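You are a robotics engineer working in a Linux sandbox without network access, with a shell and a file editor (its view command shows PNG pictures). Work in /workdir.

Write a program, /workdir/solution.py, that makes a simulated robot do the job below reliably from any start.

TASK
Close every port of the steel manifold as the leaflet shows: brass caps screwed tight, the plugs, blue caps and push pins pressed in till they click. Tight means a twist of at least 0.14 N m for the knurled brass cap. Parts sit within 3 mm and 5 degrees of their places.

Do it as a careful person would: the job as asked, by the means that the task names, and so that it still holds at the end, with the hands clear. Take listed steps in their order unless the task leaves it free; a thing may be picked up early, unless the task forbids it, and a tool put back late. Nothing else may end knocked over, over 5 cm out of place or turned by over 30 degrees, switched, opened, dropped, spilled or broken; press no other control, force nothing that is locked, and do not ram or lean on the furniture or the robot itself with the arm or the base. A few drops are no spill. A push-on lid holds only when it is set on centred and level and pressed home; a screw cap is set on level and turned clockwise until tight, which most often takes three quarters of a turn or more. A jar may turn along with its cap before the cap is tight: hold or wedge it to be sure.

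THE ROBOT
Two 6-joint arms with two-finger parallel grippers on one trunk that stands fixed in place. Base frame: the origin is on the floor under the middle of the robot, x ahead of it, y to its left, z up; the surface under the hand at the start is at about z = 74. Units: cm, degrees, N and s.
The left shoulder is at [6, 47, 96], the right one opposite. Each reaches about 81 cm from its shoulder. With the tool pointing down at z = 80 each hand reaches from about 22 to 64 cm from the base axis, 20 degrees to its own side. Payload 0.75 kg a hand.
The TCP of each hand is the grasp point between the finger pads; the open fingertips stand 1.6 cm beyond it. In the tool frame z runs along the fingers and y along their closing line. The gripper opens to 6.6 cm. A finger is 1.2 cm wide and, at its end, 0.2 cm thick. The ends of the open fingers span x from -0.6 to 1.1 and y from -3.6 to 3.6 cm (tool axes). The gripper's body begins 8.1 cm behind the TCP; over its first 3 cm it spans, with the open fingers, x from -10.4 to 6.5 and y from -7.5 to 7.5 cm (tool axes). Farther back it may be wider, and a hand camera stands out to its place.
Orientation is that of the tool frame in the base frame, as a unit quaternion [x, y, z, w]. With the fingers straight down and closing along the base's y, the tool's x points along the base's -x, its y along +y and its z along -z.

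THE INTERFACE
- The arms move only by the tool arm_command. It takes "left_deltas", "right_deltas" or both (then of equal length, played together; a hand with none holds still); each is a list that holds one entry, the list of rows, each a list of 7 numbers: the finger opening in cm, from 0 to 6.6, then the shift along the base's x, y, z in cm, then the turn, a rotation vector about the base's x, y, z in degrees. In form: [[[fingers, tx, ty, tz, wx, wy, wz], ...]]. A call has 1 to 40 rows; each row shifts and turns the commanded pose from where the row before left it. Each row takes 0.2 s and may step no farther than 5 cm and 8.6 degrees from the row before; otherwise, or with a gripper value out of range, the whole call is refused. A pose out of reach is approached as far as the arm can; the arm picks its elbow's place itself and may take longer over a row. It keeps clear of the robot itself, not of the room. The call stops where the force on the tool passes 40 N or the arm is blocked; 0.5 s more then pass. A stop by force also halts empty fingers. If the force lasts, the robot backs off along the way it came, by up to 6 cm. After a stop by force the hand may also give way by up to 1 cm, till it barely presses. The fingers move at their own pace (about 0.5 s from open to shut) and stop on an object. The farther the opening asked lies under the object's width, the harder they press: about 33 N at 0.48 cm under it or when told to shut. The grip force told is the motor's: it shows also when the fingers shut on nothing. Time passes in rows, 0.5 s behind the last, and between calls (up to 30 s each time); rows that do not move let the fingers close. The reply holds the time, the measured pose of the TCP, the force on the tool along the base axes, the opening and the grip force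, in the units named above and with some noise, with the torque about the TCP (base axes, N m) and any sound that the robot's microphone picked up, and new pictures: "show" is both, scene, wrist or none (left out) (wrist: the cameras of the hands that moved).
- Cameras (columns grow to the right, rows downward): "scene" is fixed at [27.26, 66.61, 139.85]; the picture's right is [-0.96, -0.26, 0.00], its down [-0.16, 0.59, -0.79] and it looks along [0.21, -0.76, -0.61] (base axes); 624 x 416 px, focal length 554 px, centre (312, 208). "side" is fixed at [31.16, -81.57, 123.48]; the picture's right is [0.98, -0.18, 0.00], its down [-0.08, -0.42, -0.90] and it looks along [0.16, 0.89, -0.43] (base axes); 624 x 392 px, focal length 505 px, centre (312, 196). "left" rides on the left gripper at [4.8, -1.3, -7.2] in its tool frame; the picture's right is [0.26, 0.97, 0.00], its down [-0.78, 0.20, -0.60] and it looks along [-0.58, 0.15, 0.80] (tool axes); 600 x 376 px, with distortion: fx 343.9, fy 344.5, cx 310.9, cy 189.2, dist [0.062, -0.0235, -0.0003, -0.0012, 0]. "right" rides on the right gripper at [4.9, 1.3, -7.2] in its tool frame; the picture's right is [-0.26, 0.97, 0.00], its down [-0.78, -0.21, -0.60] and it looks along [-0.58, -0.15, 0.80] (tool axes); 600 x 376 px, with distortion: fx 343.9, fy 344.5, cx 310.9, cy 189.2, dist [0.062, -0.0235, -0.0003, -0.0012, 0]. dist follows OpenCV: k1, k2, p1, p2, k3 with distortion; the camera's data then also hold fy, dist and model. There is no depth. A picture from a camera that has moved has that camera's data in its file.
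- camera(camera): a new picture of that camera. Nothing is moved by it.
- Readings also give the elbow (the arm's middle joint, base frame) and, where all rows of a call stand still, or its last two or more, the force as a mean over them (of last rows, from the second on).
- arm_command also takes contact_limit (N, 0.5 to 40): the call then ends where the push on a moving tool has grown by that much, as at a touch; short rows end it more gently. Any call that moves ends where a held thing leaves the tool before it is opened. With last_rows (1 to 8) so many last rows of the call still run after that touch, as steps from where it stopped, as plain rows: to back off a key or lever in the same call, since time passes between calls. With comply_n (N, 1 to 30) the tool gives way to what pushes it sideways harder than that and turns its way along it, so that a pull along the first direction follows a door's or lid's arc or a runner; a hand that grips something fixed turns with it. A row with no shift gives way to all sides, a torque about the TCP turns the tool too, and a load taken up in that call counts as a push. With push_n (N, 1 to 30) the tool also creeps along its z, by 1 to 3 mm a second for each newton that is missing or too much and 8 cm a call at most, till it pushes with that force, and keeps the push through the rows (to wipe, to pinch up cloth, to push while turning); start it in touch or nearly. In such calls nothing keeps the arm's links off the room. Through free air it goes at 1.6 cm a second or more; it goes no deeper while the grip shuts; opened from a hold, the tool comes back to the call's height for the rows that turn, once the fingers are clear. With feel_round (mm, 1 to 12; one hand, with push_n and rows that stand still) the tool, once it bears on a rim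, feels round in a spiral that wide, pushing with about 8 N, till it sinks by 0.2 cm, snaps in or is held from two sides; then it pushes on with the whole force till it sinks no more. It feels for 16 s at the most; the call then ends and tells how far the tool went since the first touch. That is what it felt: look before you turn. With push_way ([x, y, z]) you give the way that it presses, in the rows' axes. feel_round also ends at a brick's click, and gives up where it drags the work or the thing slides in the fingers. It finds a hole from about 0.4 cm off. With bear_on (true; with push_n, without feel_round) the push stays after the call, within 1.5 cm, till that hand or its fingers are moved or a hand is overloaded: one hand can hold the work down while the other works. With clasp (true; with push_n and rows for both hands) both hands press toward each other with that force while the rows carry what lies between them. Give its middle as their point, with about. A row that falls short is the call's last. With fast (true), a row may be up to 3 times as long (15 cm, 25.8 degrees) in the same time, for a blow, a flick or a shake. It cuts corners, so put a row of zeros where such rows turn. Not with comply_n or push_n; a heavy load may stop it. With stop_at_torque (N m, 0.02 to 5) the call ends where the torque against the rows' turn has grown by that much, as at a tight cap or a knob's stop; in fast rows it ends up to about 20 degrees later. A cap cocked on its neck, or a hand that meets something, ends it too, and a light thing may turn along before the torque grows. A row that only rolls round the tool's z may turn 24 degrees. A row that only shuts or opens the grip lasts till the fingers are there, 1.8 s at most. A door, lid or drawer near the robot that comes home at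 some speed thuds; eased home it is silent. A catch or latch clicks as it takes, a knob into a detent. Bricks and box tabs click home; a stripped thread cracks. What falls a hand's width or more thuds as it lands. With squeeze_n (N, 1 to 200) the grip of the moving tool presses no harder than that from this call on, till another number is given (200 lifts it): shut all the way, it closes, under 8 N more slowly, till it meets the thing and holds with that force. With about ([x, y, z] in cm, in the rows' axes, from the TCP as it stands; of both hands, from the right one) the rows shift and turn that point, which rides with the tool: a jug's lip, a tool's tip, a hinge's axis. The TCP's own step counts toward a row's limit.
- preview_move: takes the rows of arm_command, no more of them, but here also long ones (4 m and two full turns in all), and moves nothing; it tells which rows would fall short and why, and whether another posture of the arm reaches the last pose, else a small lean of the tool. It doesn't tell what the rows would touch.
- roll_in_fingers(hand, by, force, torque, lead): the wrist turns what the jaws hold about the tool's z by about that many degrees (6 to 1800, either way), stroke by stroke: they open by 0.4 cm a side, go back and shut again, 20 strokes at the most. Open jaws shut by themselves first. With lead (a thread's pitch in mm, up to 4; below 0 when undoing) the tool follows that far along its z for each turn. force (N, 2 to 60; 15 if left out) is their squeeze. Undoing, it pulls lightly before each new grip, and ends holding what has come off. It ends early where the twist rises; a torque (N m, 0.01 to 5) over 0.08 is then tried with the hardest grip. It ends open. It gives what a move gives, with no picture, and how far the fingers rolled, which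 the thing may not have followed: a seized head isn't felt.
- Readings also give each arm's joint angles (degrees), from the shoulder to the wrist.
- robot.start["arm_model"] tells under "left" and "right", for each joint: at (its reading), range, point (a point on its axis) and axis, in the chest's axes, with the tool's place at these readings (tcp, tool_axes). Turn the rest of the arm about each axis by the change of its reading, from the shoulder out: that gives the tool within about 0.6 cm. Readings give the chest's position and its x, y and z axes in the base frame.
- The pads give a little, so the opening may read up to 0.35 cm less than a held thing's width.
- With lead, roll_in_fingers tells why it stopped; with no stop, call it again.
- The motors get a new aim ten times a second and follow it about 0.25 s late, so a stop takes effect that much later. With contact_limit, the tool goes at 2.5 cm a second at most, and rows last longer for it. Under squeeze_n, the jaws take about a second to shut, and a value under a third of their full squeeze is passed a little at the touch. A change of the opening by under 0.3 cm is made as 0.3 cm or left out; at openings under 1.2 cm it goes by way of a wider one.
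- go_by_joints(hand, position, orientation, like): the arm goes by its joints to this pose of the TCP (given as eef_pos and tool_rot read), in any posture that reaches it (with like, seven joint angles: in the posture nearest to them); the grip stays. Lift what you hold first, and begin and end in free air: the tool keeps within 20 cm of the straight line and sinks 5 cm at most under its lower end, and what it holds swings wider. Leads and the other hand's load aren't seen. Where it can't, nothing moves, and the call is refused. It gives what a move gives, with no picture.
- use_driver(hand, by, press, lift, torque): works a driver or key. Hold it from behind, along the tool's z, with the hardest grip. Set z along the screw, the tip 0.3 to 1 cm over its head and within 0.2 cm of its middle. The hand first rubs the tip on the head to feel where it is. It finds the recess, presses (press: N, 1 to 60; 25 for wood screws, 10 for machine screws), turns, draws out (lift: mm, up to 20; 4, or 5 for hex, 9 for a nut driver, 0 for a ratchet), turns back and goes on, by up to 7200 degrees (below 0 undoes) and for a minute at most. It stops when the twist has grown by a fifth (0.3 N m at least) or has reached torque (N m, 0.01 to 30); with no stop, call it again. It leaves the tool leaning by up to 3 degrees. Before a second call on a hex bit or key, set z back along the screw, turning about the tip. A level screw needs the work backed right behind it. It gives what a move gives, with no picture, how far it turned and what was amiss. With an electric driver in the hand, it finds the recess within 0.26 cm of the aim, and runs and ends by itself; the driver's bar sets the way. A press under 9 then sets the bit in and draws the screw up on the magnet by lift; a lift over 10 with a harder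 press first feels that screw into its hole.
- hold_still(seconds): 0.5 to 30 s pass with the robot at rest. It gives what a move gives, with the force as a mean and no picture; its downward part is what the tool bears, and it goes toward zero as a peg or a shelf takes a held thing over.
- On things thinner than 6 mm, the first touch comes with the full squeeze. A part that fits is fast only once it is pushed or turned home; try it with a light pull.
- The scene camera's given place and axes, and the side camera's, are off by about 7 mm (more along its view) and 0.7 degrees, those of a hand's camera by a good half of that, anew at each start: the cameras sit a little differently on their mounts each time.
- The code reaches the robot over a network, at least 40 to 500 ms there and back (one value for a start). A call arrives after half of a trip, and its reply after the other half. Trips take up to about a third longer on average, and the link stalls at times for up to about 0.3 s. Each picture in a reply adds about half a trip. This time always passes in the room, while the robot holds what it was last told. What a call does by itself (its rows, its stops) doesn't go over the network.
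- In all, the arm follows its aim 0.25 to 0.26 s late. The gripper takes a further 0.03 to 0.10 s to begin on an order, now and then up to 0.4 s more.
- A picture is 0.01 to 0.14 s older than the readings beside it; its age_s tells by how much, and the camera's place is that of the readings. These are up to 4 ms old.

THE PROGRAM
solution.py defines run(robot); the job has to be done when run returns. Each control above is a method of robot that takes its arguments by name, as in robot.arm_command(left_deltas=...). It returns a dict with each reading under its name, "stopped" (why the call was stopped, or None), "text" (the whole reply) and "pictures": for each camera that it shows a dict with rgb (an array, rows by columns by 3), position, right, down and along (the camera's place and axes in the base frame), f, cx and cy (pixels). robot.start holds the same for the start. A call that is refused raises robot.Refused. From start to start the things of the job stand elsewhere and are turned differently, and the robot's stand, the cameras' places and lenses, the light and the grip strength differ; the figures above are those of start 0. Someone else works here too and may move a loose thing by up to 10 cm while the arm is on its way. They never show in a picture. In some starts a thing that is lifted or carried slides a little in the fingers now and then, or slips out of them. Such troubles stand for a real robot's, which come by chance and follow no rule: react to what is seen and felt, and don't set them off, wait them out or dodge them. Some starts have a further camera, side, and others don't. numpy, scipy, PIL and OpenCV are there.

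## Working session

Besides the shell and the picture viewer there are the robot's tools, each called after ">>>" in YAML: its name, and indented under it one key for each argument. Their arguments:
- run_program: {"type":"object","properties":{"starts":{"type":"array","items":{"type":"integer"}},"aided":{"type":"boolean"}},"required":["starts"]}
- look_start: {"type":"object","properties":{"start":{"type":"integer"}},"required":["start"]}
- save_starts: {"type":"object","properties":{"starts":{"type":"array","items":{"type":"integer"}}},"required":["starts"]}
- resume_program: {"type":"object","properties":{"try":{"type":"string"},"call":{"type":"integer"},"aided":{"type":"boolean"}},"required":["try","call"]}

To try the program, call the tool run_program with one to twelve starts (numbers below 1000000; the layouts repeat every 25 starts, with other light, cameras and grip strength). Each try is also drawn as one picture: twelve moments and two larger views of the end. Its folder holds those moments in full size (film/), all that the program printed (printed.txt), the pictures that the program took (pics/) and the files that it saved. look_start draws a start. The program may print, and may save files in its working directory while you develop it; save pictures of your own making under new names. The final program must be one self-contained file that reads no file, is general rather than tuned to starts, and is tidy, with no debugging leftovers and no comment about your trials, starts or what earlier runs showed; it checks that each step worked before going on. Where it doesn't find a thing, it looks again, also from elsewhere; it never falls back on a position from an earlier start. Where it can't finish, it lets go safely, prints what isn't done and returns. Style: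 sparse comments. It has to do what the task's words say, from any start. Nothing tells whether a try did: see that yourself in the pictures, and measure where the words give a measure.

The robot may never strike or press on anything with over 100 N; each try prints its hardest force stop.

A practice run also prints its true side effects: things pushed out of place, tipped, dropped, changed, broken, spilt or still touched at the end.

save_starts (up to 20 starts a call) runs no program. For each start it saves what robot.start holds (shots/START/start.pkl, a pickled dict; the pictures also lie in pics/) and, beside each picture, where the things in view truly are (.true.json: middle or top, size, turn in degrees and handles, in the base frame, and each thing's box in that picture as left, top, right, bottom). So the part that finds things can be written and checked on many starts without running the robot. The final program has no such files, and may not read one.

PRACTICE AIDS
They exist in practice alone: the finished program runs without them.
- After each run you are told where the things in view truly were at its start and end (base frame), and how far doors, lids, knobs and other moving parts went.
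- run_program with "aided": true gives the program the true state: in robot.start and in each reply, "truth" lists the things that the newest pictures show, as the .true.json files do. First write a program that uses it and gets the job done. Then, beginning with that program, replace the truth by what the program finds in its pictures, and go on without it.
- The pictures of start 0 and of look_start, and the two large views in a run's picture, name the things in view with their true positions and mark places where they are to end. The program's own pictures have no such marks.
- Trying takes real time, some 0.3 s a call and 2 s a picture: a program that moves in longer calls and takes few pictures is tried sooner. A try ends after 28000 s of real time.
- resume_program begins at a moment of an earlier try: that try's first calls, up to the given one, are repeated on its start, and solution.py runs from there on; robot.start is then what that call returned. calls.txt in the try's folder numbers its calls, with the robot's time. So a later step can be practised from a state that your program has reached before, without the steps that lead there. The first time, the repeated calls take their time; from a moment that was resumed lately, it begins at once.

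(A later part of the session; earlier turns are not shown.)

```bash
cd /workdir; cat dev/p3.py; cat dev/hook.py
```

```text
# ---------------------------------------------------------------- finding the parts

MAT_COLOUR = vec(0.385, 0.495, 0.40)


def colour_masks(view):
    """Where the picture has each kind's colour, with the mat as the standard of colour."""
    rgb = cv2.GaussianBlur(view.rgb, (0, 0), 0.6)
    mat = (greenness(rgb) > 0.07) & (rgb[..., 1] >= rgb.max(-1)) & (rgb[..., 2] > 0.55 * rgb[..., 1]) & ~view.hidden
    gains = MAT_COLOUR / np.median(rgb[mat], 0) if mat.mean() > 0.02 else vec(1, 1, 1) / 255
    hue, depth, bright = cv2.split(cv2.cvtColor((rgb * gains).astype(np.float32), cv2.COLOR_RGB2HSV))

    def near(middle, span):
        return np.abs(wrap(hue - middle)) < span

    gold = near(52, 22) & (depth > 0.57) | near(78, 28) & (depth > 0.42)
    masks = {RED: near(2, 16) & (depth > 0.5), BLUE: near(220, 25) & (depth > 0.4), BRASS: gold, YELLOW: gold,
             HOLDER: near(36, 16) & (depth > 0.3) & (depth < 0.64), COVER: (depth < 0.16) & (bright < 0.44),
             PIN: (depth < 0.2) & (bright > 0.48), None: near(128, 40) & (depth > 0.1)}
    yellowness = (hue - 45.8) / 4 + (depth - 0.75) / 0.1 + (bright - 0.76) / 0.2
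    return {kind: mask & ~view.hidden for kind, mask in masks.items()}, bright, yellowness


def middle_of(mask):
    moments = cv2.moments(mask.view(np.uint8), True)
    return vec(moments["m10"], moments["m01"]) / max(moments["m00"], 1)


def match(view, blob, kind, R, table):
    """Lays a part with the turn R on the table so that it covers the blob; gives it and how well."""
    points = kind.points @ R.T
    low, high = points.min(0), points.max(0)
    level = table + (high[2] - low[2]) / 2
    aim = view.on_level(middle_of(blob), level)[0]
    part = Part(kind, aim - (low + high) / 2, R)
    for step in range(3):
        whole = view.silhouette([view.local(body) for body in part.bodies()])
        shape = whole & ~view.hidden
        if not shape.any():
            return part, 0.0
        if step < 2:
            part.t += aim - view.on_level(middle_of(shape), level)[0]
    rim = cv2.convexHull(view.project(np.concatenate(part.bodies())).astype(np.float32))[:, 0]
    in_view = min(1.0, shape.sum() / whole.sum() + 0.25, view.shows(rim, -2).mean() + 0.25)
    return part, in_view * (shape & blob).sum() / (shape | blob).sum()


def pins_in(holder):
    return [Part(PIN, holder.t + holder.R @ vec(x, 0, HOLDER.height)) for x in (-2.2, 2.2)]


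def detect(view, table):
    """The loose parts that stand in a picture, each with a score."""
    (masks, bright, yellowness), found = colour_masks(view), []
    for kinds in ((RED,), (BLUE,), (BRASS, YELLOW), (COVER,), (HOLDER,)):
        mask = masks[kinds[0]].view(np.uint8)
        if kinds[0].oblong:
            mask = cv2.morphologyEx(mask, cv2.MORPH_OPEN, np.ones((5, 5), np.uint8))
        count, labels, stats, middles = cv2.connectedComponentsWithStats(mask)
        for k in range(1, count):
            spot = view.on_level(middles[k], table + kinds[0].height / 2)[0]
            distance = norm(spot - view.t)
            size = np.sqrt(stats[k, cv2.CC_STAT_AREA]) * distance / view.focal[0] / kinds[0].radius
            if distance > 55 or not 0.8 < size < 3.2 or not view.sees(view.local(spot[None]), 0)[0]:
                continue
            blob = labels == k
            ring = (cv2.dilate(blob.view(np.uint8), np.ones((11, 11), np.uint8)) > 0) & ~blob & ~view.hidden
            if masks[None][ring].mean() < 0.15:
                continue
            yaws = range(0, 180, 10) if kinds[0].oblong else (0,)
            bonus = 0.08 * np.median(yellowness[blob & (bright >= np.median(bright[blob]))])
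            part, score = max((match(view, blob, kind, rz(yaw), table) for kind in kinds for yaw in yaws),
                              key=lambda pair: pair[1] + bonus * (pair[0].kind is YELLOW))
            if score > 0.5:
                found.append((part, score + 0.08 * (part.kind is HOLDER)))
    for holder, score in [pair for pair in found if pair[0].kind is HOLDER]:
        for pin in pins_in(holder):
            head = view.silhouette([view.local(pin.bodies()[1])]) & ~view.hidden
            if head.any() and masks[PIN][head].mean() > 0.3:
                found.append((pin, score))
    return found


def patches(view, kind, top, ground):
    """The blobs of a kind's colour on the mat, the manifold's top or other ground (both masks)."""
    masks, bright, _ = colour_masks(view)
    mask, top = masks[kind], top & masks[PIN]
    if kind is PIN:
        mask = mask & (bright > np.where(top, 1.16 * np.median(bright[top]) if top.any() else 0, 0.6))
    mask = cv2.morphologyEx(mask.view(np.uint8), cv2.MORPH_OPEN, np.ones((5, 5) if kind.oblong else (3, 3), np.uint8))
    mask |= cv2.morphologyEx(mask, cv2.MORPH_CLOSE, np.ones((13, 13), np.uint8)) & (bright > 0.7)
    mask = cv2.morphologyEx(mask, cv2.MORPH_CLOSE, np.ones((3, 3), np.uint8))
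    for contour in cv2.findContours(mask, cv2.RETR_EXTERNAL, cv2.CHAIN_APPROX_SIMPLE)[0]:
        if cv2.contourArea(contour) > 50:
            blob = cv2.drawContours(np.zeros_like(mask), [contour], 0, 1, -1)
            ring = (cv2.dilate(blob, np.ones((11, 11), np.uint8)) > blob) & ~view.hidden
            if ring.any() and (masks[None] | ground)[ring].mean() > 0.3:
                yield (blob > 0) & ~view.hidden


def crossing(looks):
    """Where the sight lines to the blobs of (view, blob) pairs meet."""
    rays = [unit(view.on_level(middle_of(blob), 0)[0] - view.t) for view, blob in looks]
    across = [np.eye(3) - np.outer(ray, ray) for ray in rays]
    return np.linalg.solve(sum(across), sum(A @ view.t for A, (view, _) in zip(across, looks)))


def right_way_round(view, part):
    """Above 0 if the end of a hollow part that faces the camera looks as it should, below 0 if not."""
    kind = part.kind
    part = fit_part(view, part, (0.1, 0.1, 0.05), (0.01, 0.01, 3), (4, 3, 2))[0]
    facing = part.R[:, 2] @ unit(view.t - part.middle)
    face = corners(np.linspace(-3.2, 3.2, 65), np.linspace(-2.1, 2.1, 43), [kind.height * (facing > 0)])
    if kind is COVER:
        face = face[np.hypot(np.abs(face[:, 0]) - 2.2, face[:, 1]) > 0.85]
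    else:
        face = face[np.hypot(face[:, 0], face[:, 1]) < kind.radius - 0.28]
    face = view.local(part.t + face @ part.R.T)
    visible = view.sees(face)
    if abs(facing) < 0.3 or visible.mean() < 0.6:
        return 0.0
    shade = np.log(sample(cv2.GaussianBlur(view.rgb.max(-1), (0, 0), 0.8), view.pixels(face[visible])) + 10)
    plane = np.c_[face[visible], np.ones(visible.sum())]
    hollowness = np.ptp(np.percentile(shade - plane @ np.linalg.lstsq(plane, shade, rcond=1e-6)[0], (3, 97)))
    say(1, 'bore', facing, hollowness)
    return -facing * np.clip(np.log(hollowness / 0.25 + 1e-3), -1, 1)


def pose_of(kind, looks, floors):
    """The (part, score) that best explains the blobs of (view, blob) pairs."""
    middle = crossing(looks)[2]

    def turned(way, tilt, spin):
        return rz(way) @ ry(tilt) @ rz(spin)

    def matches(way, tilt, spin, floor=None):
        R = turned(way, tilt, spin)
        floor = floor or max(middle - np.ptp(kind.points @ R[2]) / 2, floors[0])
        return zip(*[match(view, blob, kind, R, floor) for view, blob in looks])

    def score(pose):
        parts, scores = matches(*pose)
        restful = (pose[1] in kind.rests) + (pose[3] is not None) / 2
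        return np.mean(scores) - 0.1 * np.std([part.t for part in parts], 0).sum() + 0.04 * restful - pose[1] * 1e-5

    best = max(((way, tilt, spin, None) for tilt in {*range(0, 181, 15), *kind.rests} for way in range(0, 360, 20)
                for spin in (0, 90)[:1 + kind.oblong] if tilt % 180 or not spin and (kind.oblong or not way)), key=score)
    for step in (12, 8, 4):
        best = max(((*best[:3], floor) for floor in [None] + floors), key=score)
        tilts = [np.clip(best[1] + b, 0, 180) for b in (-step, 0, step)] + list(kind.rests)
        best = max(((best[0] + a, tilt, *best[2:]) for a in (-step, 0, step) for tilt in tilts), key=score)
    seen, scores = matches(*best)
    say(1, 'pose', middle, best, np.array(scores))
    part = Part(kind, np.mean([part.t for part in seen], 0), seen[0].R)
    if kind in (BRASS, BLUE, COVER) and sum(right_way_round(view, one) for (view, _), one in zip(looks, seen)) < 0:
        part = Part(kind, part.t + kind.height * part.R[:, 2], turned(best[0] + 180, 180 - best[1], best[2]))
    return part, np.mean(scores)


# ---- dev only
import pickle, traceback, time
np.set_printoptions(precision=2, suppress=True, linewidth=200)
LOG = []; LAST = globals().get('LAST', 12)
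TAG = ['']
NOTES = []
class Spy:
    def __init__(s, robot):
        s._r = robot; s.start = robot.start; s.Refused = robot.Refused
    def __getattr__(s, name):
        def call(**kw):
            r = getattr(s._r, name)(**kw)
            k = dict(r)
            if k.get('pictures'):
                k['pictures'] = {c: dict(p, rgb=cv2.imencode('.png', p['rgb'])[1]) for c, p in k['pictures'].items()}
            LOG.append((name, TAG[0], kw, k, None)); return r
        return call
SAID = []; SHOWN = []
def say(level, *a):
    line = f'[{len(LOG)}] ' + ' '.join(str(np.round(x, 2)) if isinstance(x, (float, np.floating)) else str(x) for x in a)
    SAID.append(line)
    if level == 0: SHOWN.append(line[:70])
NAMES = {BRASS: 'knurled brass cap', BLUE: 'thread cap', RED: 'large port plug', YELLOW: 'small port plug', PIN: 'push pin', COVER: 'valve face cover', HOLDER: 'push pin holder'}
def true(arm, part):
    T = arm.reply.get('truth') or []
    if isinstance(T, dict): T = T.get('things', [])
    T = [t for t in T if t['name'] == NAMES[part.kind]]
    if not T: return ''
    mt, M = arm.calibration.manifold(); true_t = vec(55.7, 1 if mt[1] > -4 else -9, 78.5)
    mine = lambda t: mt + M @ (vec(*t['centre']) - true_t)
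    t = min(T, key=lambda t: norm(mine(t) - part.t))
    d = mine(t) - part.t - part.R @ vec(0, 0, part.kind.height / 2 - (part.kind is PIN) * .94)
    return f"TRUE-me {d} z{t['foot_top_z']} yaw {t['yaw']} tilt {t['tilt']}"

def run(robot):
    t0 = time.process_time()
    try: main(Spy(robot))
    except Trouble as t: SHOWN.append(f'FAILED {t}')
    except Exception: print(traceback.format_exc()[-900:])
    finally:
        pickle.dump((dict(robot.start), LOG, NOTES), open('log.pkl', 'wb'))
        open('said.txt', 'w').write('\n'.join(SAID) + '\n')
        print('\n'.join(SHOWN[-LAST:]))
        print('calls', len(LOG), 'cpu', round(time.process_time() - t0))
try: SOURCE = open(__file__).read()
except Exception: SOURCE = ''
```

```bash
cd /workdir; cat dev/p4.py
```

```text
# ---------------------------------------------------------------- planning

NEAREST = 26.0
SHOULDER_LIMIT = 70.0


class Obstacles:
    """The table and upright prisms round the convex bodies on it."""

    def __init__(self, table, bodies):
        prisms = [(0, 0, 0, 1e3, 1e3, 0, table)]
        for body in bodies:
            plan = body[:, :2].astype(np.float32)
            (centre, radius), (middle, size, angle) = cv2.minEnclosingCircle(plan), cv2.minAreaRect(plan)
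            if np.pi * radius ** 2 < size[0] * size[1]:
                prisms.append((*centre, 0, 0, 0, radius, body[:, 2].max()))
            else:
                prisms.append((*middle, np.radians(angle), size[0] / 2, size[1] / 2, 0, body[:, 2].max()))
        self.prisms = np.array(prisms, float)

    def gaps(self, points):
        """The distance of each point (rows) from each prism (columns)."""
        x, y, angle, a, b, radius, top = self.prisms.T
        dx, dy, over = points[:, :1] - x, points[:, 1:2] - y, points[:, 2:] - top
        u = np.abs(dx * np.cos(angle) + dy * np.sin(angle)) - a
        v = np.abs(dy * np.cos(angle) - dx * np.sin(angle)) - b
        beside = np.hypot(u.clip(0), v.clip(0)) - radius
        return np.hypot(beside.clip(0), over.clip(0))

    def room(self, points, p, R):
        """The least gap to each prism of points on the tool; far from the fingertips a gap counts less."""
        placed = p + points @ R.T
        low = placed[:, 2] < self.prisms[:, 6].max() + 3
        doubt = 1 + 0.1 * np.linalg.norm(points[low] - vec(0, 0, 1.7), axis=1)
        return (self.gaps(placed[low]) / doubt[:, None]).min(0, initial=3.0)


class Grasp(Part):
    """An upright part in the tool's frame; a strong roll, for nooks, goes with narrower margins."""

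    def __init__(self, kind, tilt, roll=0.0, back=0.0):
        nook = abs(roll) > 9
        self.width = self.least = kind.width
        self.opening = min(kind.width + (1.2 if nook else 1.9), 6.6)
        x, R = 0.27 + 0.4 * min(tilt / 45, 1), lean(0, tilt, roll)
        height = kind.low - 0.2 * nook + (0.75 - x) * np.sin(np.radians(tilt)) + self.opening / 2 * abs(R[2, 1])
        super().__init__(kind, vec(x, 0, 1.74) - R.T @ vec(-back, 0, height), R.T)
        self.pivot = kind.height - 0.4
        self.cost = ((tilt - 10) / 9 if kind is BRASS else tilt / 45) ** 2 + 0.1 * back ** 2 + abs(roll) / 3


class Clasp(Part):
    """A fallen part in the tool's frame, with its waist between the fingertips; R is the tool's turn in its frame."""

    def __init__(self, kind, R, back=0.0):
        depth = 1.55 if kind in (COVER, PIN) else 1.38
        super().__init__(kind, vec(0.25, 0, depth) - R.T @ vec(back, 0, kind.waist), R.T)
        self.square = abs(R[1, 1]) > 0.999
        self.width = kind.girth if self.square else np.ptp(kind.points @ R[:, 1])
        self.least = self.width if self.square else 0.8
        self.opening, self.pivot = min(self.width + (1.6 if self.square else 1.1), 6.6), kind.waist
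        self.cost = 0.1 * abs(back) + 5 * abs(R[2, 1]) * (abs(R[1, 1]) + kind.oblong * abs(R[0, 1]))


@lru_cache(maxsize=None)
def grasps(kind, *rolls):
    backs = (-0.5, 1.2, kind.points[:, 0].max() - 0.95) if kind.oblong else (0.0,)
    return [Grasp(kind, tilt, roll, back) for roll in rolls for back in backs for tilt in range(8, 53, 4)]


def pinched(held, pivot):
    """A part in the tool's frame as the closing pads centre it and square it up."""
    axis = held.R[:, 2]
    R = held.R if held.kind.oblong else turn(np.degrees(np.cross(axis, unit(axis * (1, 0, 1))))) @ held.R
    return Part(held.kind, (held.t + pivot * axis) * (1, 0, 1) - pivot * R[:, 2], R)


def tool_for(held, t, R):
    """The tool's pose that gives the held part the pose (t, R)."""
    tool = R @ held.R.T
    return t - tool @ held.t, tool


def strain(arm, p, R):
    """How awkward a pose is for the arm."""
    if R[2, 2] > -0.5:
        return np.inf
    q = arm.chain.joints(p, R)
    if not 14 < q[4] < 120 or abs(q[3]) > 100 or abs(q[5]) > 160 or q[2] < arm.chain.CRANK + 5 \
            or min(p[0], p[0] - arm.chain.hand * R[0, 2]) < NEAREST:
        return np.inf
    if q[1] > 58:
        read = arm.joints_for(p, R, 1)
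        q[1:3] = read[1] + max(arm.calibration.joint_offsets(arm)[1], 0), read[2]
    spare, bend = SHOULDER_LIMIT - q[1], q[2] - arm.chain.CRANK
    if spare < 0.8 or bend < 16:
        return np.inf
    return 6 / spare + (30 / bend) ** 3 + (q[3] / 70) ** 2 + (12 / q[4]) ** 2 + (q[5] / 200) ** 2


def best_stance(arm, held, part, obstacles, opening, swing=0.0, least_room=0.12):
    """The (cost, turn) that the tool best holds the part with, of the turns that leave it as it is."""
    if part.kind.oblong or 5 < part.tilt < 175:
        stances = [part.R, part.R @ rz(180)]
    else:
        ways = arm.chain.way_to(part.t) + (np.arange(-16, 17, 8) if swing else np.arange(-120, 121, 5))
        stances = [rz(way) @ ry(180 * (part.tilt > 90)) for way in ways]
    offsets = np.linspace(-swing, swing, 5) if swing else (0.0,)
    poses = [[tool_for(held, part.t, rz(offset) @ R) for offset in offsets] for R in stances]
    points, best = gripper_points(arm.hand, round(opening, 1)), (np.inf, None)
    for cost, k in sorted((max(strain(arm, *pose) for pose in sweep), k) for k, sweep in enumerate(poses)):
        if cost >= best[0]:
            break
        sweep = poses[k] + [arm.above(*poses[k][-1], height) for height in (1.5, 3, 4.5)]
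        room = np.min([obstacles.room(points, *pose) for pose in sweep], 0)
        if room.min() > least_room:
            best = min(best, (cost + np.sum(0.12 / room ** 2 * (1 - room / 1.2).clip(0)), stances[k]), key=lambda b: b[0])
    return best


def cheapest(options):
    """The possible ones of (cost, ...) options, by cost."""
    return sorted((option for option in options if option[0] < np.inf), key=lambda option: option[0])


def sights(arm, point, obstacles, best_tilt=-10, best_offset=0, distance=25.0):
    """The (cost, tool pose) that show a point in the hand camera, from farther off if need be."""
    options, points = [], gripper_points(arm.hand, 6.6)
    for tilt in range(-10, 41, 5):
        for offset in range(-60, 61, 15):
            R = lean(arm.chain.way_to(point) + offset, tilt)
            ray = R @ arm.mount[1][:, 2]
            p = point - distance * ray - R @ arm.mount[0]
            cost = strain(arm, p, R) + abs(tilt - best_tilt) / 12 + abs(offset - best_offset) / 40
            if cost < np.inf and obstacles.room(points, p, R).min() > 1.5:
                blocked = obstacles.gaps(point - np.arange(1.5, 12.0)[:, None] * ray)[:, 1:].min() < 0.3
                options.append((cost + 5 * blocked, (p, R)))
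    if options or distance > 33:
        return cheapest(options)
    return sights(arm, point, obstacles, best_tilt, best_offset, distance + 5)


class Bench:
    """What stands where: the manifold, its closed ports and the loose parts."""

    def __init__(self, calibration, arms):
        self.calibration, self.arms = calibration, arms
        self.loose, self.closed, self.lost, self.doubts = {}, [], set(), []

    @property
    def table(self):
        return self.calibration.x[2] - THICKNESS

    def seat(self, port):
        return port.seat.carried(*self.calibration.manifold())

    def slab(self, shrink=0.0):
        t, M = self.calibration.manifold()
        depth, length = HALF_DEPTH - shrink, HALF_LENGTH - shrink
        return [t + corners((-depth, depth), (-length, length), (-THICKNESS, -shrink)) @ M.T]

    def fittings(self, but=None):
        """The bodies that stand on the manifold."""
        t, M = self.calibration.manifold()
        bodies = [body for port in PORTS if port is not but
                  for body in (port.seat.bodies() + port.stud[:1] if port in self.closed else port.stud)]
        return [t + body @ M.T for body in bodies]

    def others(self, but=None):
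        """The bodies of the loose parts."""
        return [body for part in self.loose if part not in self.with_load(but) for body in part.bodies()]

    def with_load(self, part):
        """A part and the pins that it bears."""
        bears = part is not None and part.kind is HOLDER
        return [part] + [pin for pin in self.loose if bears and any(self.same(pin, place) for place in pins_in(part))]

    def lacks(self, kind):
        """Whether fewer parts of a kind are known than there have to be."""
        wanted = sum(port.kind is kind and port not in self.closed for port in PORTS) + (kind is HOLDER)
        return sum(part.kind is kind for part in self.loose) < wanted

    def holder(self):
        return next((part for part in self.loose if part.kind is HOLDER), None)

    def forget(self, part):
        for gone in self.with_load(part):
            self.loose.pop(gone, None)

    def over_manifold(self, point):
        t, M = self.calibration.manifold()
        return bool(np.all(np.abs((point - t) @ M)[:2] < (HALF_DEPTH + 1, HALF_LENGTH + 1)))

    def floor_at(self, point):
        return self.table + THICKNESS * self.over_manifold(point)

    def floors(self):
        """The levels that a part can come to rest on."""
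        top = self.table + THICKNESS
        return [self.table, self.table + COVER.height, self.table + HOLDER.height, top, top + PLATE[2], top + COVER.height]

    def obstacles(self, part=None, port=None):
        return Obstacles(self.table, self.slab() + self.fittings(port) + self.others(part))

    def clear_view(self, view, part):
        """The view with all but one part as screens."""
        return view.behind(self.slab() + self.fittings() + self.others(part))

    def fallen(self, part):
        """Whether a part is not simply standing on the mat or in the holder."""
        return part.tilt > 5 or part.t[2] > self.table + HOLDER.height * (part.kind is PIN) + 0.6

    def note(self, view):
        """Brings the standing parts up to date with a picture."""
        fallen = [part for part in self.loose if self.fallen(part)]
        whole_view = view.behind(self.fittings() + [body for part in fallen for body in part.bodies()])
        view = whole_view.behind(self.slab(0.15))
        masks, all_masks = colour_masks(view)[0], colour_masks(whole_view)[0]

        def sound(part):
            shape = view.silhouette([view.local(body) for body in part.bodies()])
            before_slab = part.kind not in (PIN, COVER) and (all_masks[part.kind] & view.hidden)[shape].mean() > 0.15
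            return self.in_bounds(part.t) and not before_slab and not any(self.same(part, other) for other in fallen)

        found = [(part, score) for part, score in detect(view, self.table) if sound(part)]
        for old in [part for part in self.loose if part not in fallen]:
            whole = view.silhouette([view.local(body) for body in old.bodies()[old.kind is PIN:]])
            shape, bare = whole & ~view.hidden, masks[None] | masks[HOLDER] & (old.kind is PIN)
            if not any(self.same(old, part) for part, _ in found) and norm(old.t - view.t) < 42 \
                    and view.shows(view.project(old.middle), 12) and (shape & bare).sum() > 0.45 * whole.sum():
                say(1, 'gone', old.kind.name, old.t)
                del self.loose[old]
        for part, score in found:
            twins = [old for old in self.loose if self.same(old, part)]
            if score > 0.72 and (twins or part.kind not in self.lost) \
                    and all(score > self.loose[old] - 0.05 or norm(old.t - part.t) > 0.8 for old in twins):
                for old in twins:
                    del self.loose[old]
                self.loose[part] = score

    def strays(self, view, kind):
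        """The (place, view, blob) of what has a kind's colour and size, and is no part that is known."""
        alike = [part for part in list(self.loose) + [self.seat(port) for port in self.closed]
                 if part.kind is kind or {part.kind, kind} == {BRASS, YELLOW}]
        view = view.behind([body for part in alike for body in part.bodies()] + self.fittings(VALVE_FACE) * (kind is PIN))
        slab = view.local(self.slab()[0])
        top, block = view.silhouette([slab[1::2]], 2), view.silhouette([slab], 2)
        ground = block | view.silhouette([view.local(body) for body in self.others()])
        if kind in (PIN, COVER):
            view.hidden = view.hidden | block & ~top
        for blob in patches(view, kind, top, ground):
            place = view.on_level(middle_of(blob), self.table + THICKNESS + kind.waist)[0]
            on_top = self.over_manifold(place) and (blob & ground).sum() > 0.15 * blob.sum()
            if not on_top:
                place = view.on_level(middle_of(blob), self.table + kind.waist)[0]
            size = np.sqrt(blob.sum()) * norm(place - view.t) / view.focal[0] / kind.radius
            if 0.7 < size < 3.4 and self.in_bounds(place):
                nearer = [body for body in self.fittings() + self.others()
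                          if norm(body.mean(0)[:2] - view.t[:2]) < norm(place[:2] - view.t[:2]) - 1.5]
                seen = view.behind(nearer + self.slab() * (not on_top and not view.behind(self.slab()).sees(view.local([place]))[0]))
                seen.hidden = seen.hidden & ~blob
                yield place, seen, blob

    @staticmethod
    def same(a, b):
        return (a.kind is PIN) == (b.kind is PIN) and norm(a.middle - b.middle) < 0.45 * (a.kind.width + b.kind.width) + 0.6

    def in_bounds(self, t):
        return min(norm(t - arm.chain.shoulder) for arm in self.arms) < 86 and t[0] > 22 and abs(t[1] - self.calibration.x[1]) < 46

    def ways_in(self, port):
        """The (cost, arm, grasp) with which a part can be set into a port."""
        kind, seat, obstacles = port.kind, self.seat(port), self.obstacles(None, port)
        rolls = (-7, -4, 0, 4, 7) if kind is COVER else (0,)
        return cheapest((grasp.cost + best_stance(arm, grasp, seat, obstacles, grasp.width + 1, port.swing)[0], arm, grasp)
                        for arm in self.arms for grasp in grasps(kind, *rolls))

    def ways_up(self, part):
        """The (cost, arm, grasp) with which a loose part can be taken up; the tight ways only where no other works."""
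        kind, obstacles = part.kind, self.obstacles(part)
        if part.tilt > 5:
            backs = (-2.4, 0, 2.4) if kind.oblong else (0,)
            square = [Clasp(kind, lean(0, tilt), back) for tilt in range(-180, 180, 5) for back in backs]
            skew = [Clasp(kind, part.R.T @ lean(way, tilt, roll))
                    for way in range(0, 360, 10) for tilt in range(0, 51, 10) for roll in (-15, 0, 15)]
            tiers = (square, 0.1), (square, 0.02), ([clasp for clasp in skew if clasp.width < 5.8], 0.05)
        elif kind.oblong:
            tiers = (grasps(kind, 0), 0.12), (grasps(kind, -7, 7), 0.05)
        else:
            tiers = (grasps(kind, 0), 0.12), (grasps(kind, -18, -10, 10, 18), 0.12), (grasps(kind, -25, -18, 18, 25), 0.02)
        for choice, room in tiers:
            ways = cheapest((grasp.cost + best_stance(arm, grasp, part, obstacles, grasp.opening, 0, room)[0], arm, grasp)
                            for arm in self.arms for grasp in choice)
            if ways:
                return ways
        return []

    def spots(self, kind, part):
        """Free places on the mat, the handiest first."""
        t, M = self.calibration.manifold()
        grid = np.array([(x, y, self.table) for x in np.arange(33, 58, 2.0) for y in np.arange(-30, 31, 2.0)])
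        gaps = self.obstacles(part).gaps(grid)[:, 1:].min(1) - kind.radius
        cost = np.linalg.norm(grid[:, :2] - vec(t[0] - 15, t[1] / 2), axis=1) / 10 + 8 / gaps.clip(0.1)
        return [grid[k] for k in np.argsort(cost) if gaps[k] > 2.0]

    def rest_for(self, arm):
        """A free place for the part that an arm holds: upright if it is nearly so, else as it is held."""
        seen, obstacles = arm.held.carried(*arm.pose()), self.obstacles()
        spots = self.spots(seen.kind, None)[:24:4]
        for R in [np.eye(3)] * (seen.tilt < 20) + [seen.R]:
            places = [resting(seen.kind, spot, rz(yaw) @ R) for spot in spots for yaw in range(0, 360, 30)]
            options = cheapest((best_stance(arm, arm.held, there.carried(1.6 * UP, np.eye(3)), obstacles, arm.width + 1)[0], there)
                               for there in places)
            if options:
                return options[0][1]
        raise Trouble(f"there is no place for the {seen.kind.name}")

    def plans(self, port):
        """The next moves toward closing a port, the best first: (cost, arm, grasp, part, where to set it down or None)."""
        kind, plans = port.kind, []
        parts = [part for part in self.loose if part.kind is kind]
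        astray = [part for part in parts if (part.tilt > 100 if kind is PIN else self.fallen(part))]
        for part in astray:
            plans = plans or self.turnings(part)
        if plans:
            return plans
        endings, parts = self.ways_in(port)[:12], [part for part in parts if part not in astray]
        for part in parts:
            obstacles = self.obstacles(part)
            plans += [(cost + best_stance(arm, grasp, part, obstacles, grasp.opening)[0], arm, grasp, part, None)
                      for cost, arm, grasp in endings]
        if endings and min([plan[0] for plan in plans], default=np.inf) > endings[0][0] + (12 if kind is PIN else 4):
            if kind is PIN:
                parts = [part for part in parts if self.fallen(part)] \
                    + [part for part in self.loose if len(self.with_load(part)) > 1]
            plans += [plan for part in parts for plan in self.relays(part, endings[:12 if part.kind is PIN else 2])]
        return cheapest(plans)

    def relays(self, part, endings):
        """Plans that first carry a part to where one of the endings can take it, or its pins, up."""
        kind, obstacles, plans, starts = part.kind, self.obstacles(part), [], self.ways_up(part)[:3]
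        turns = [rz(yaw) @ part.R for yaw in {COVER: range(0, 180, 15), PIN: range(0, 360, 20)}.get(kind, (0,))]
        for spot in self.spots(kind, part)[:150 if starts else 0]:
            for there in (resting(kind, spot, R) for R in turns):
                rest = max(min(cost + best_stance(arm, grasp, wanted, obstacles, grasp.opening)[0] for cost, arm, grasp in endings)
                           for wanted in (pins_in(there) if kind is HOLDER else [there]))
                if rest < np.inf:
                    plans += [(3 + rest + cost + best_stance(arm, grasp, there, obstacles, grasp.width + 1)[0] / 2,
                               arm, grasp, part, there) for cost, arm, grasp in starts]
            if len({tuple(plan[4].middle.round(1)) for plan in plans if plan[0] < np.inf}) >= (25 if kind is COVER else 8):
                break
        return plans

    def turnings(self, part):
        """Plans that lay a fallen part on a free spot, turned as far toward upright as one grasp allows."""
        kind, obstacles, starts = part.kind, self.obstacles(part), self.ways_up(part)[:60]
        spots, shorts = self.spots(kind, part)[:16:4], (0, 10, 20) if kind in (BRASS, BLUE) else (0, 8)
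        goals = [[(rest + short, (short / 8) ** 2) for short in shorts] for rest in kind.rests if rest < part.tilt - 30]
        if not all(grasp.least == grasp.width for _, _, grasp in starts):
            goals = []

        def onward(there):
            clasp = Clasp(kind, lean(0, there.tilt - 45))
            return (there.tilt > 30) * min(20, *(best_stance(arm, clasp, there, obstacles, clasp.opening)[0] for arm in self.arms))

        for goal in goals + [[(part.tilt * (part.tilt > 40), 0)]]:
            plans = []
            for (tilt, extra), spot in product(goal, spots):
                for yaw in range(0, 360, 20) if tilt % 180 or kind.oblong else (0,):
                    there = resting(kind, spot, rz(yaw) @ ry(tilt))
                    later = extra + onward(there) / 2
                    plans += [(later + cost + best_stance(arm, grasp, there, obstacles, grasp.width + 1)[0], arm, grasp, part, there)
                              for cost, arm, grasp in starts]
            if cheapest(plans):
                return cheapest(plans)
        return []
```

```bash
cd /workdir; cat dev/p5.py
```

```text
# ---------------------------------------------------------------- the job

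# For the left arm, mirrored for the right: (place from the manifold's middle, tilt, swing).
CALIBRATION_POSES = (((-12, 8, 15), 0, 0), ((-8, 4, 13), 15, 0), ((-6, 2, 10), 15, 20), ((-3, 3, 7), 22, 0),
                     ((-4, 10, 8), 32, -10), ((-3, 3, 6), 40, -15))
# For the left arm, mirrored for the right: (place, heading, tilt).
SURVEY_POSES = (((44, 32, 100), -5, -10), ((50, 20, 99), -35, -5), ((28, 18, 100), -25, -5), ((26, 7, 100), -15, -5),
                ((26, 34, 100), -10, -5))
SURVEY_SHIFTS = ((0, 0, 0), (6, -5, -3), (1, 7, 2))
PARKED = (32, 40, 100)
# Aims round a port: away from the shoulder, and sideways.
SEARCH = ((0, 0), (-0.2, 0), (0.2, 0), (0, 0.2), (0, -0.2), (-0.45, 0), (0.45, 0))
PITCH = 0.21
ATTEMPTS = 16


class Job:
    def __init__(self, robot):
        self.robot = robot
        self.calibration = Calibration()
        self.arms = [Arm(robot, hand, self.calibration) for hand in HANDS]
        self.bench = Bench(self.calibration, self.arms)
        self.borrowed = None

    # ------------------------------------------------------------ getting about

    def travel(self, arm, p, R):
        """Takes the tool to a pose, over whatever stands in the way, with the other arm parked."""
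        for other in self.arms:
            if other is not arm:
                self.park(other)
        self.fly(arm, p, R)

    def park(self, arm):
        p = vec(*PARKED) * arm.mirror
        if norm(arm.pose()[0] - p) > 5:
            self.fly(arm, p, lean(arm.chain.way_to(p), 0))

    def fly(self, arm, p, R):
        bench, start = self.bench, arm.pose()
        obstacles = Obstacles(bench.table + (7.5 if COVER in bench.lost else 2.6), bench.slab() + bench.fittings() + bench.others())
        points = np.concatenate([gripper_points(arm.hand, round(arm.width, 1))] + (arm.held.bodies() if arm.held else []))
        for level in np.arange(min(start[0][2], p[2]), 112, 1.0):
            ends = [(vec(*t[:2], max(t[2], level)), turned) for t, turned in (start, (p, R))]
            a, b = (arm.chain.joints(*end) for end in ends)
            poses = [arm.chain.pose(q) for q in np.linspace(a, b, int(np.abs(b - a).max() / 4) + 2)]
            if all(obstacles.room(points, *pose).min() > 1.2 for pose in poses):
                break
        if ends[0][0][2] > start[0][2] + 0.2:
            arm.move(ends[0], step=1.5)
        arm.move(*poses[1:], step=4.0)
        if ends[1][0][2] > p[2] + 0.2:
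            arm.move((p, R), step=1.5)

    # ------------------------------------------------------------ looking

    def find_manifold(self):
        views = [View(picture) for picture in self.robot.start["pictures"].values()]
        _, middle, yaw, _ = search_manifold(views, vec(50, 0, 74 + THICKNESS), 19, range(-30, 31, 5), cell=0.5)
        self.calibration.x[:4] = np.r_[middle, yaw]
        for arm in self.arms:
            TAG[0] = 'calibrate'
            arm.grip(6.6)
            if not any(self.calibrate(arm, vec(*shift)) for shift in ((0, 0, 0), (-4, 4, 3), (-4, -6, 3))):
                raise Trouble(f"the {arm.hand} camera does not find the manifold")
            for view in self.survey(arm):
                self.bench.note(view)
        say(1, 'manifold', self.calibration.x[:4])

    def calibrate(self, arm, shift):
        """Looks at the manifold from several sides, to learn where the arm truly is."""
        calibration, seen = self.calibration, 0
        for place, tilt, swing in CALIBRATION_POSES:
            t, M = calibration.manifold()
            p = t + (place + shift) * arm.mirror
            R = lean(arm.chain.way_to(p) + swing * arm.mirror[1], tilt)
            p -= unit(p - arm.chain.shoulder) * max(arm.chain.wrist_distance(p, R) - 58, 0)
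            self.travel(arm, p, R)
            if not seen and not arm.find_mount():
                continue
            view, guesses = arm.look(), [None]
            if not seen:
                _, middle, yaw, scale = search_manifold([view], t, 9, calibration.x[3] + np.arange(-12, 13, 2),
                                                        (0.9, 0.95, 1, 1.05, 1.1))
                middle = view.t + (middle - view.t) / scale
                guesses = [np.r_[M.T @ (middle - t) + (x, y, 0), 0, 0, yaw - calibration.x[3]]
                           for x in (0, -1, 1) for y in (0, -1, 1)]
            seen += calibration.observe(arm, view.behind(self.bench.fittings()) if seen else view,
                                        (14, 10, 6, 4, 3, 2), guesses, 0.68)
        return seen >= 4

    def look_from(self, arm, pose):
        arm.opening = 6.6
        self.travel(arm, *pose)
        return arm.look()

    def survey(self, arm, shift=(0, 0, 0)):
        """Yields views of one side of the bench."""
        for place, way, tilt in SURVEY_POSES:
            TAG[0] = 'survey'
            yield self.look_from(arm, ((vec(*place) + shift) * arm.mirror, lean(way * arm.mirror[1], tilt)))

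    def look_at(self, arms, point, *wishes):
        """A view of a place on the bench, or None if no arm can take one."""
        TAG[0] = 'inspect'
        obstacles = self.bench.obstacles(next((part for part in self.bench.loose if norm(part.middle - point) < 0.1), None))
        for arm in arms:
            for _, pose in sights(arm, point, obstacles, *wishes):
                return self.look_from(arm, pose)
        return None

    def inspect(self, arm, part):
        """Gives a standing part as a fresh look shows it, if it is still there."""
        bench, view = self.bench, self.look_at([arm], part.middle)
        if view:
            bench.note(view)
        part = next((new for new in bench.loose if new.kind is part.kind and norm(new.t - part.t) < 1.2), None)
        if part and view and part.kind is PIN:
            seen, fit = fit_part(bench.clear_view(view, part), part, (0.5, 0.5, 0.02), (0.01,) * 3, (8, 5, 3, 2))
            say(1, 'pin', fit.hits, fit.share, fit.x[:3], true(arm, seen))
            if fit.share > 0.6:
                part.t = seen.t
        return part

    def examine(self, arms, kind, point):
        """Looks at a stray from three sides; gives it as a part of that kind, and how well that fits."""
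        bench, looks = self.bench, []
        for tilt, offset in ((-10, 0), (15, -50), (15, 50), (0, -25), (0, 25)):
            view = self.look_at(arms, point, tilt, offset, 20) if len(looks) < 3 else None
            near = [stray for stray in bench.strays(view, kind) if norm(stray[0] - point) < 5] if view else []
            if near:
                point, *look = max(near, key=lambda stray: stray[2].sum())
                looks.append(look)
        if len(looks) < 2:
            return None, 0.0
        part, score = pose_of(kind, looks, bench.floors())
        say(1, 'examined', kind.name, len(looks), score, part.t, part.tilt, heading(part.R[:, 2]), true(arms[0], part))
        return part, score

    def search(self, kind, point=None, shift=(0, 0, 0)):
        """Looks for a part that is not known: round a point, if one is given, then all over the bench."""
        bench, tried, best = self.bench, [], (None, 0.5)

        def by_reach(place):
            return sorted(self.arms, key=lambda arm: norm(place - arm.chain.shoulder))

        def views():
            for wishes in () if point is None else ((-10, 0, 28), (0, -45, 32), (0, 45, 32)):
                yield self.look_at(by_reach(point), point, *wishes)
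            for arm in self.arms if point is None else by_reach(point):
                yield from self.survey(arm, shift)

        for view in filter(None, views()):
            known = sum(part.kind is kind for part in bench.loose)
            bench.note(view)
            if sum(part.kind is kind for part in bench.loose) > known:
                return
            for place in [stray[0] for stray in bench.strays(view, kind) if bench.lacks(kind)]:
                if best[1] < 0.7 and all(norm(place - other) > 2.5 for other in tried):
                    tried.append(place)
                    best = max(best, self.examine(by_reach(place), kind, place), key=lambda pair: pair[1])
            if best[1] >= 0.7:
                break
        if best[0]:
            say(0, 'found', best[1], best[0].t.round(), round(best[0].tilt))
            bench.loose[best[0]] = best[1]
            bench.lost.discard(kind)

    def watch(self, arm, port=None):
        """Looks where the held part sits in the fingers and, near a port, where the manifold is."""
        self.feel(arm)
        view, (p, R) = arm.look(), arm.pose()
        askew = 0.3 + 25 * abs(arm.grasp.R[1, 2])
        for leeway, reaches in ((1, (6, 4, 3, 2)), (2.5, (20, 12, 6, 3, 2))):
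            seen, fit = fit_part(view, arm.held.carried(p, R), leeway * vec(0.15, 0.03, 0.15),
                                 leeway * vec(askew, 4, askew), reaches, R)
            if fit.share > 0.6 and fit.hits > 20:
                arm.held = seen.within(p, R)
                break
        say(1, 'held', leeway, fit.hits, fit.share, fit.x, 'at', seen.t, true(arm, seen))
        if port:
            self.calibration.observe(arm, view.behind(self.bench.fittings() + arm.held.carried(p, R).bodies()), (6, 4, 3, 2))

    @staticmethod
    def feel(arm):
        if not arm.holds():
            raise Trouble(f"the {arm.held.kind.name} does not sit in the fingers")

    # ------------------------------------------------------------ handling

    @staticmethod
    def stance(arm, held, part, obstacles, opening, swing=0.0):
        R = best_stance(arm, held, part, obstacles, opening, swing, 0.02)[1]
        if R is None:
            raise Trouble(f"the {arm.hand} arm has no room for the {part.kind.name}")
        return R

    def pick(self, arm, grasp, part, insist):
        """Takes a part up, guided by its outline; insist grips even where the outline does not fit."""
        bench, kind = self.bench, part.kind
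        TAG[0] = 'pick ' + kind.name
        seen, leeway = Part(kind, part.t, self.stance(arm, grasp, part, bench.obstacles(part), grasp.opening)), 0.5
        arm.opening, yaw = grasp.opening, 10 if kind.oblong or 5 < part.tilt < 175 else 0.01
        slant = 0.25 if np.ptp(kind.points @ part.R[2]) > 3.5 else 1.0
        self.travel(arm, *arm.above(*tool_for(grasp, seen.t, seen.R), 5, slant))
        for height in (3.2, 1.7, 0.7, 0):
            arm.sink(*tool_for(grasp, seen.t, seen.R), [height], slant)
            view = bench.clear_view(arm.look(), part)
            if height > 2 and not view.shows(view.project(seen.bodies()[-1])).all():
                continue
            new, fit = fit_part(view, Part(kind, (*seen.t[:2], part.t[2]), seen.R), (leeway, leeway, 0.06 if part.tilt < 5 else 0.005),
                                (0.01, 0.01, yaw * leeway), (20, 12, 6, 3, 2) if leeway > 0.3 else (8, 5, 3, 2))
            say(1, 'sink', height, fit.hits, fit.share, fit.x, 'at', new.t, true(arm, new))
            if fit.share > (0.5 if leeway > 0.3 else 0.4) and fit.hits >= 15:
                seen, leeway = new, leeway / 2.5
            elif height < 2 and not insist and (leeway > 0.3 or fit.share < 0.2):
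                raise Trouble(f"the {kind.name} is no longer where it was")
        arm.held, arm.grasp = pinched(seen.within(*arm.pose()), grasp.pivot), grasp
        arm.shut()
        say(1, 'gripped', arm.width, 'off', arm.held.t - grasp.t, turn_of(arm.held.R @ grasp.R.T))
        if not arm.holds():
            arm.held = None
            arm.grip(grasp.opening)
            raise Trouble(f"the fingers missed the {kind.name}")
        bench.forget(part)
        p, R = arm.pose()
        arm.move((p + 3 * UP, R), step=0.6)
        self.watch(arm)

    def descend(self, arm, place, R, heights, port=None):
        """Takes the held part down to where place() says, as the pictures correct it."""
        for height in heights:
            arm.sink(*tool_for(arm.held, place(), R), [height])
            self.watch(arm, port)
        arm.sink(*tool_for(arm.held, place(), R), [0])

    @staticmethod
    def let_go(arm):
        """Opens the fingers and lifts them off."""
        arm.held = None
        arm.grip(min(arm.width + 1.1, 6.6))
        p, R = arm.pose()
        arm.move((p + 2.2 * UP, R), step=0.5)

    def set_down(self, arm, there):
        """Sets the held part down and looks how it has come to rest."""
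        bench, kind = self.bench, there.kind
        TAG[0] = 'set down'
        for rise in (0, 0.2, 0.4, 0.8, 1.6):
            spot = there.t + rise * UP
            R = best_stance(arm, arm.held, Part(kind, spot, there.R), bench.obstacles(), arm.grasp.width + 1, 0, 0.02)[1]
            if R is not None:
                break
        else:
            raise Trouble(f"the {arm.hand} arm has no room to set the {kind.name} down")
        self.travel(arm, *arm.above(*tool_for(arm.held, spot, R), 4.4))
        self.descend(arm, lambda: spot, R, (2.5, 1, 0.4))
        arm.move(tool_for(arm.held, spot - 0.1 * UP, R), still=2)
        self.let_go(arm)
        if isinstance(arm.grasp, Clasp) or there.tilt > 5:
            bench.lost.add(kind)
        self.search(kind, there.middle)

    def gap(self, arm, port):
        """How far the held part is from its seat."""
        return arm.held.carried(*arm.pose()).t - self.bench.seat(port).t

    def lower(self, arm, port, R, offset):
        """Lowers the held part toward its seat, till it meets resistance."""
        seat, bottom = self.bench.seat(port).t + offset, 0.5 * (port.kind is BRASS)
        for level in np.linspace(port.depth, bottom, int((port.depth - bottom) / 0.36) + 2)[1:]:
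            arm.move(tool_for(arm.held, seat + level * UP, R), still=2)
            say(1, 'lower', level, self.gap(arm, port), arm.sounds)
            if self.gap(arm, port)[2] > level + 0.3:
                break

    def press(self, arm, port, R, offset, forces):
        """Presses ever harder, till the part clicks."""
        p, tool = tool_for(arm.held, self.bench.seat(port).t + offset, R)
        for force in forces:
            if "snap" not in arm.sounds:
                arm.follow([(vec(*p[:2], arm.pose()[0][2] - 0.05), tool)], load=-force * UP, still=3)
                say(1, 'press', force, self.gap(arm, port), arm.sounds, arm.stopped)
                self.feel(arm)
                if arm.stopped:
                    break

    def enter(self, arm, port, R):
        """Feels for the port round the aim, till the part has sunk onto or into it."""
        bench, kind = self.bench, port.kind
        outward = rz(arm.chain.way_to(bench.seat(port).t))
        self.travel(arm, *arm.above(*tool_for(arm.held, bench.seat(port).t + port.depth * UP, R), 4.4))
        for k, (ahead, aside) in enumerate(SEARCH):
            offset = outward @ vec(ahead, aside, 0)
            self.descend(arm, lambda: bench.seat(port).t + offset + port.depth * UP, R,
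                         (1.1, 0.4) if k else (3.2, 2, 1, 0.4), port)
            say(1, 'entry', self.gap(arm, port))
            arm.sounds = ""
            self.lower(arm, port, R, offset)
            self.press(arm, port, R, offset, (2, 5, 8) if kind in (RED, YELLOW) else (2, 5))
            if self.gap(arm, port)[2] < max(port.depth - 0.38, 0.22):
                return
            say(int(k > 0), 'missed', port.name, self.gap(arm, port))
            arm.ease(1.8)
        raise Trouble(f"the {kind.name} does not find its port")

    def screw(self, arm, port, R):
        """Turns the cap home in strokes that swing the leaning tool round its axis; tells whether it took."""
        seat, grasp, swing, twists = self.bench.seat(port).t, arm.held, port.swing, []
        height = float(np.clip(self.gap(arm, port)[2] - 0.1, 0.4, 0.7))

        def pose(angle, lift=0.0):
            return tool_for(grasp, seat + max(height + lift, 0) * UP, rz(angle) @ R)

        for stroke in range(20):
            if stroke:
                arm.held = None
                arm.grip(BRASS.width + 1.2)
                arm.move(*[pose(swing * share, lift) for share, lift in ((-1, 0.5), (-0.5, 0.8), (0, 1), (0.5, 1), (1.1, 1))])
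                arm.sink(*pose(swing), (0.4, 0))
                arm.shut()
                if abs(arm.width - BRASS.width) > 0.4:
                    raise Trouble("the brass cap has come off")
            arm.follow([pose(swing - angle, -PITCH * angle / 360) for angle in np.arange(5, 2 * swing + 1, 5)],
                       still=2, stop_at_torque=0.35)
            gap = grasp.carried(*arm.pose()).t - seat
            if not stroke and (gap[2] > port.depth - 0.35 or norm(gap[:2]) > 0.45):
                return False
            twists.append(0.35 if arm.stopped else arm.twist(8))
            height = max(height - PITCH * swing / 180, 0)
            say(1, 'stroke', stroke, twists[-1], gap, arm.force, arm.stopped)
            if stroke >= 13 and np.median(twists[-4:]) > max(np.median(twists[:8]) + 0.07, 0.18):
                say(1, 'twists', ' '.join(str(int(100 * t)) for t in twists))
                return True
        say(0, 'NOT TIGHT', np.array(twists))
        self.bench.doubts.append(f"the brass cap on {port.name} was not felt to be tight")
        return True

    def seated(self, arm, port):
        """Looks whether the part that was let go sits in its place."""
        bench, seat = self.bench, self.bench.seat(port)
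        for _ in range(2):
            view = arm.look().behind(bench.slab() + bench.fittings(port))
            seen, fit = fit_part(view, seat, (0.06, 0.06, 0.35), (1, 1, 1), (12, 6, 3, 2))
            say(1, 'SEATED', port.name, fit.hits, fit.share, fit.x[:3], true(arm, seen))
            if fit.share > 0.5 and norm(seen.t - seat.t) < 0.25:
                return True
            p, R = arm.pose()
            arm.opening = 6.6
            arm.move((p + 2 * UP, R), step=1.0)
            self.calibration.observe(arm, arm.look().behind(bench.fittings() + seat.bodies()), (6, 4, 3, 2))
        return False

    def fit_into(self, arm, port):
        bench, kind = self.bench, port.kind
        TAG[0] = 'fit ' + port.name
        for attempt in range(3):
            R = self.stance(arm, arm.held, bench.seat(port), bench.obstacles(None, port), kind.width + 1, port.swing)
            self.enter(arm, port, rz(port.swing) @ R)
            if kind not in (BRASS, COVER):
                self.press(arm, port, R, np.zeros(3), range(8, 28 + 3 * attempt, 3))
            if kind is COVER or (self.screw(arm, port, R) if kind is BRASS else "snap" in arm.sounds):
                break
            say(0, 'again', port.name, self.gap(arm, port))
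            arm.ease(2.5)
            self.watch(arm)
        else:
            raise Trouble(f"the {kind.name} does not go home")
        arm.ease(0.05)
        self.let_go(arm)
        if not self.seated(arm, port):
            if kind is COVER:
                raise Trouble("the cover does not lie flat")
            say(0, 'NOT SEATED', port.name)
            bench.doubts.append(f"the {kind.name} at {port.name} was not seen to sit in its place")
        bench.closed.append(port)

    def recover(self, arm, part):
        """Frees the fingers after a mishap and looks where the part has got to."""
        bench, (p, R) = self.bench, arm.pose()
        say(1, 'recover', arm.hand, p, arm.width)
        bench.forget(part)
        if arm.held and arm.width > 0.4:
            arm.ease(2.5)
            return self.set_down(arm, bench.rest_for(arm))
        arm.held = None
        arm.grip(min(arm.width + 1.1, 6.6) if arm.opening == 0 else arm.opening)
        arm.ease(3)
        bench.lost.add(part.kind)
        self.search(part.kind, vec(*p[:2], bench.floor_at(p) + 1))

    # ------------------------------------------------------------ the steps

    def look_again(self, kind, shift):
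        """Looks afresh for the parts of a kind, when no move will do."""
        bench = self.bench
        fallen = [part for part in bench.loose if part.kind is kind and bench.fallen(part)]
        for part in fallen:
            bench.forget(part)
            bench.lost.add(kind)
            self.search(kind, part.middle, shift)
        if not fallen:
            self.search(HOLDER if kind is PIN and not bench.holder() else kind, None, shift)

    def persist(self, kind, planner, last_step):
        """Carries out the planner's moves, mending what goes wrong, till the last step is done."""
        bench, shifts, mishap, misses = self.bench, list(SURVEY_SHIFTS), None, 0
        for _ in range(ATTEMPTS):
            try:
                if mishap:
                    self.recover(*mishap)
                plans, mishap = planner(), None
                if not plans:
                    say(0, 'no plan', kind.name, [(p.t, round(p.tilt)) for p in self.bench.loose if p.kind is kind])
                    if not shifts:
                        break
                    self.look_again(kind, shifts.pop(0))
                    continue
                cost, arm, grasp, part, there = plans[min(misses ** 2 // 2, len(plans) - 1)]
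                say(1, 'PLAN', kind.name, cost, arm.hand, np.degrees(np.arccos(-grasp.R[2, 2])), grasp.R[1, 2], part.t, there and (there.t, there.tilt))
                part = part if bench.fallen(part) else self.inspect(arm, part)
                if part is None:
                    continue
                if part.kind is HOLDER and not self.borrowed:
                    self.borrowed = arm, grasp, part
                mishap, misses = (arm, part), misses + 1
                self.pick(arm, grasp, part, misses > 2)
                misses = 0
                if there is None:
                    return last_step(arm)
                self.set_down(arm, there)
                mishap = None
            except Trouble as trouble:
                say(0, 'TROUBLE', str(trouble)[:100])
        raise Trouble(f"no {kind.name} could be brought to its place")

    def close(self, port):
        self.persist(port.kind, lambda: self.bench.plans(port), lambda arm: self.fit_into(arm, port))

    def put_back(self):
        """Returns the pins' holder to where it stood."""
        arm, grasp, home = self.borrowed

        def planner():
            return [(0, arm, grasp, part, None) for part in self.bench.loose if part.kind is HOLDER]

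        self.persist(HOLDER, planner, lambda arm: self.set_down(arm, home))
        self.borrowed = None


def main(robot):
    job = Job(robot)
    job.find_manifold()
    say(1, [(p.kind.name, p.t, round(s, 2)) for p, s in job.bench.loose.items()])
    for step in STEPS:
        for port in step:
            job.close(port)
        if job.borrowed:
            job.put_back()
    for arm in job.arms:
        job.park(arm)
    say(0, 'doubts', job.bench.doubts)
```

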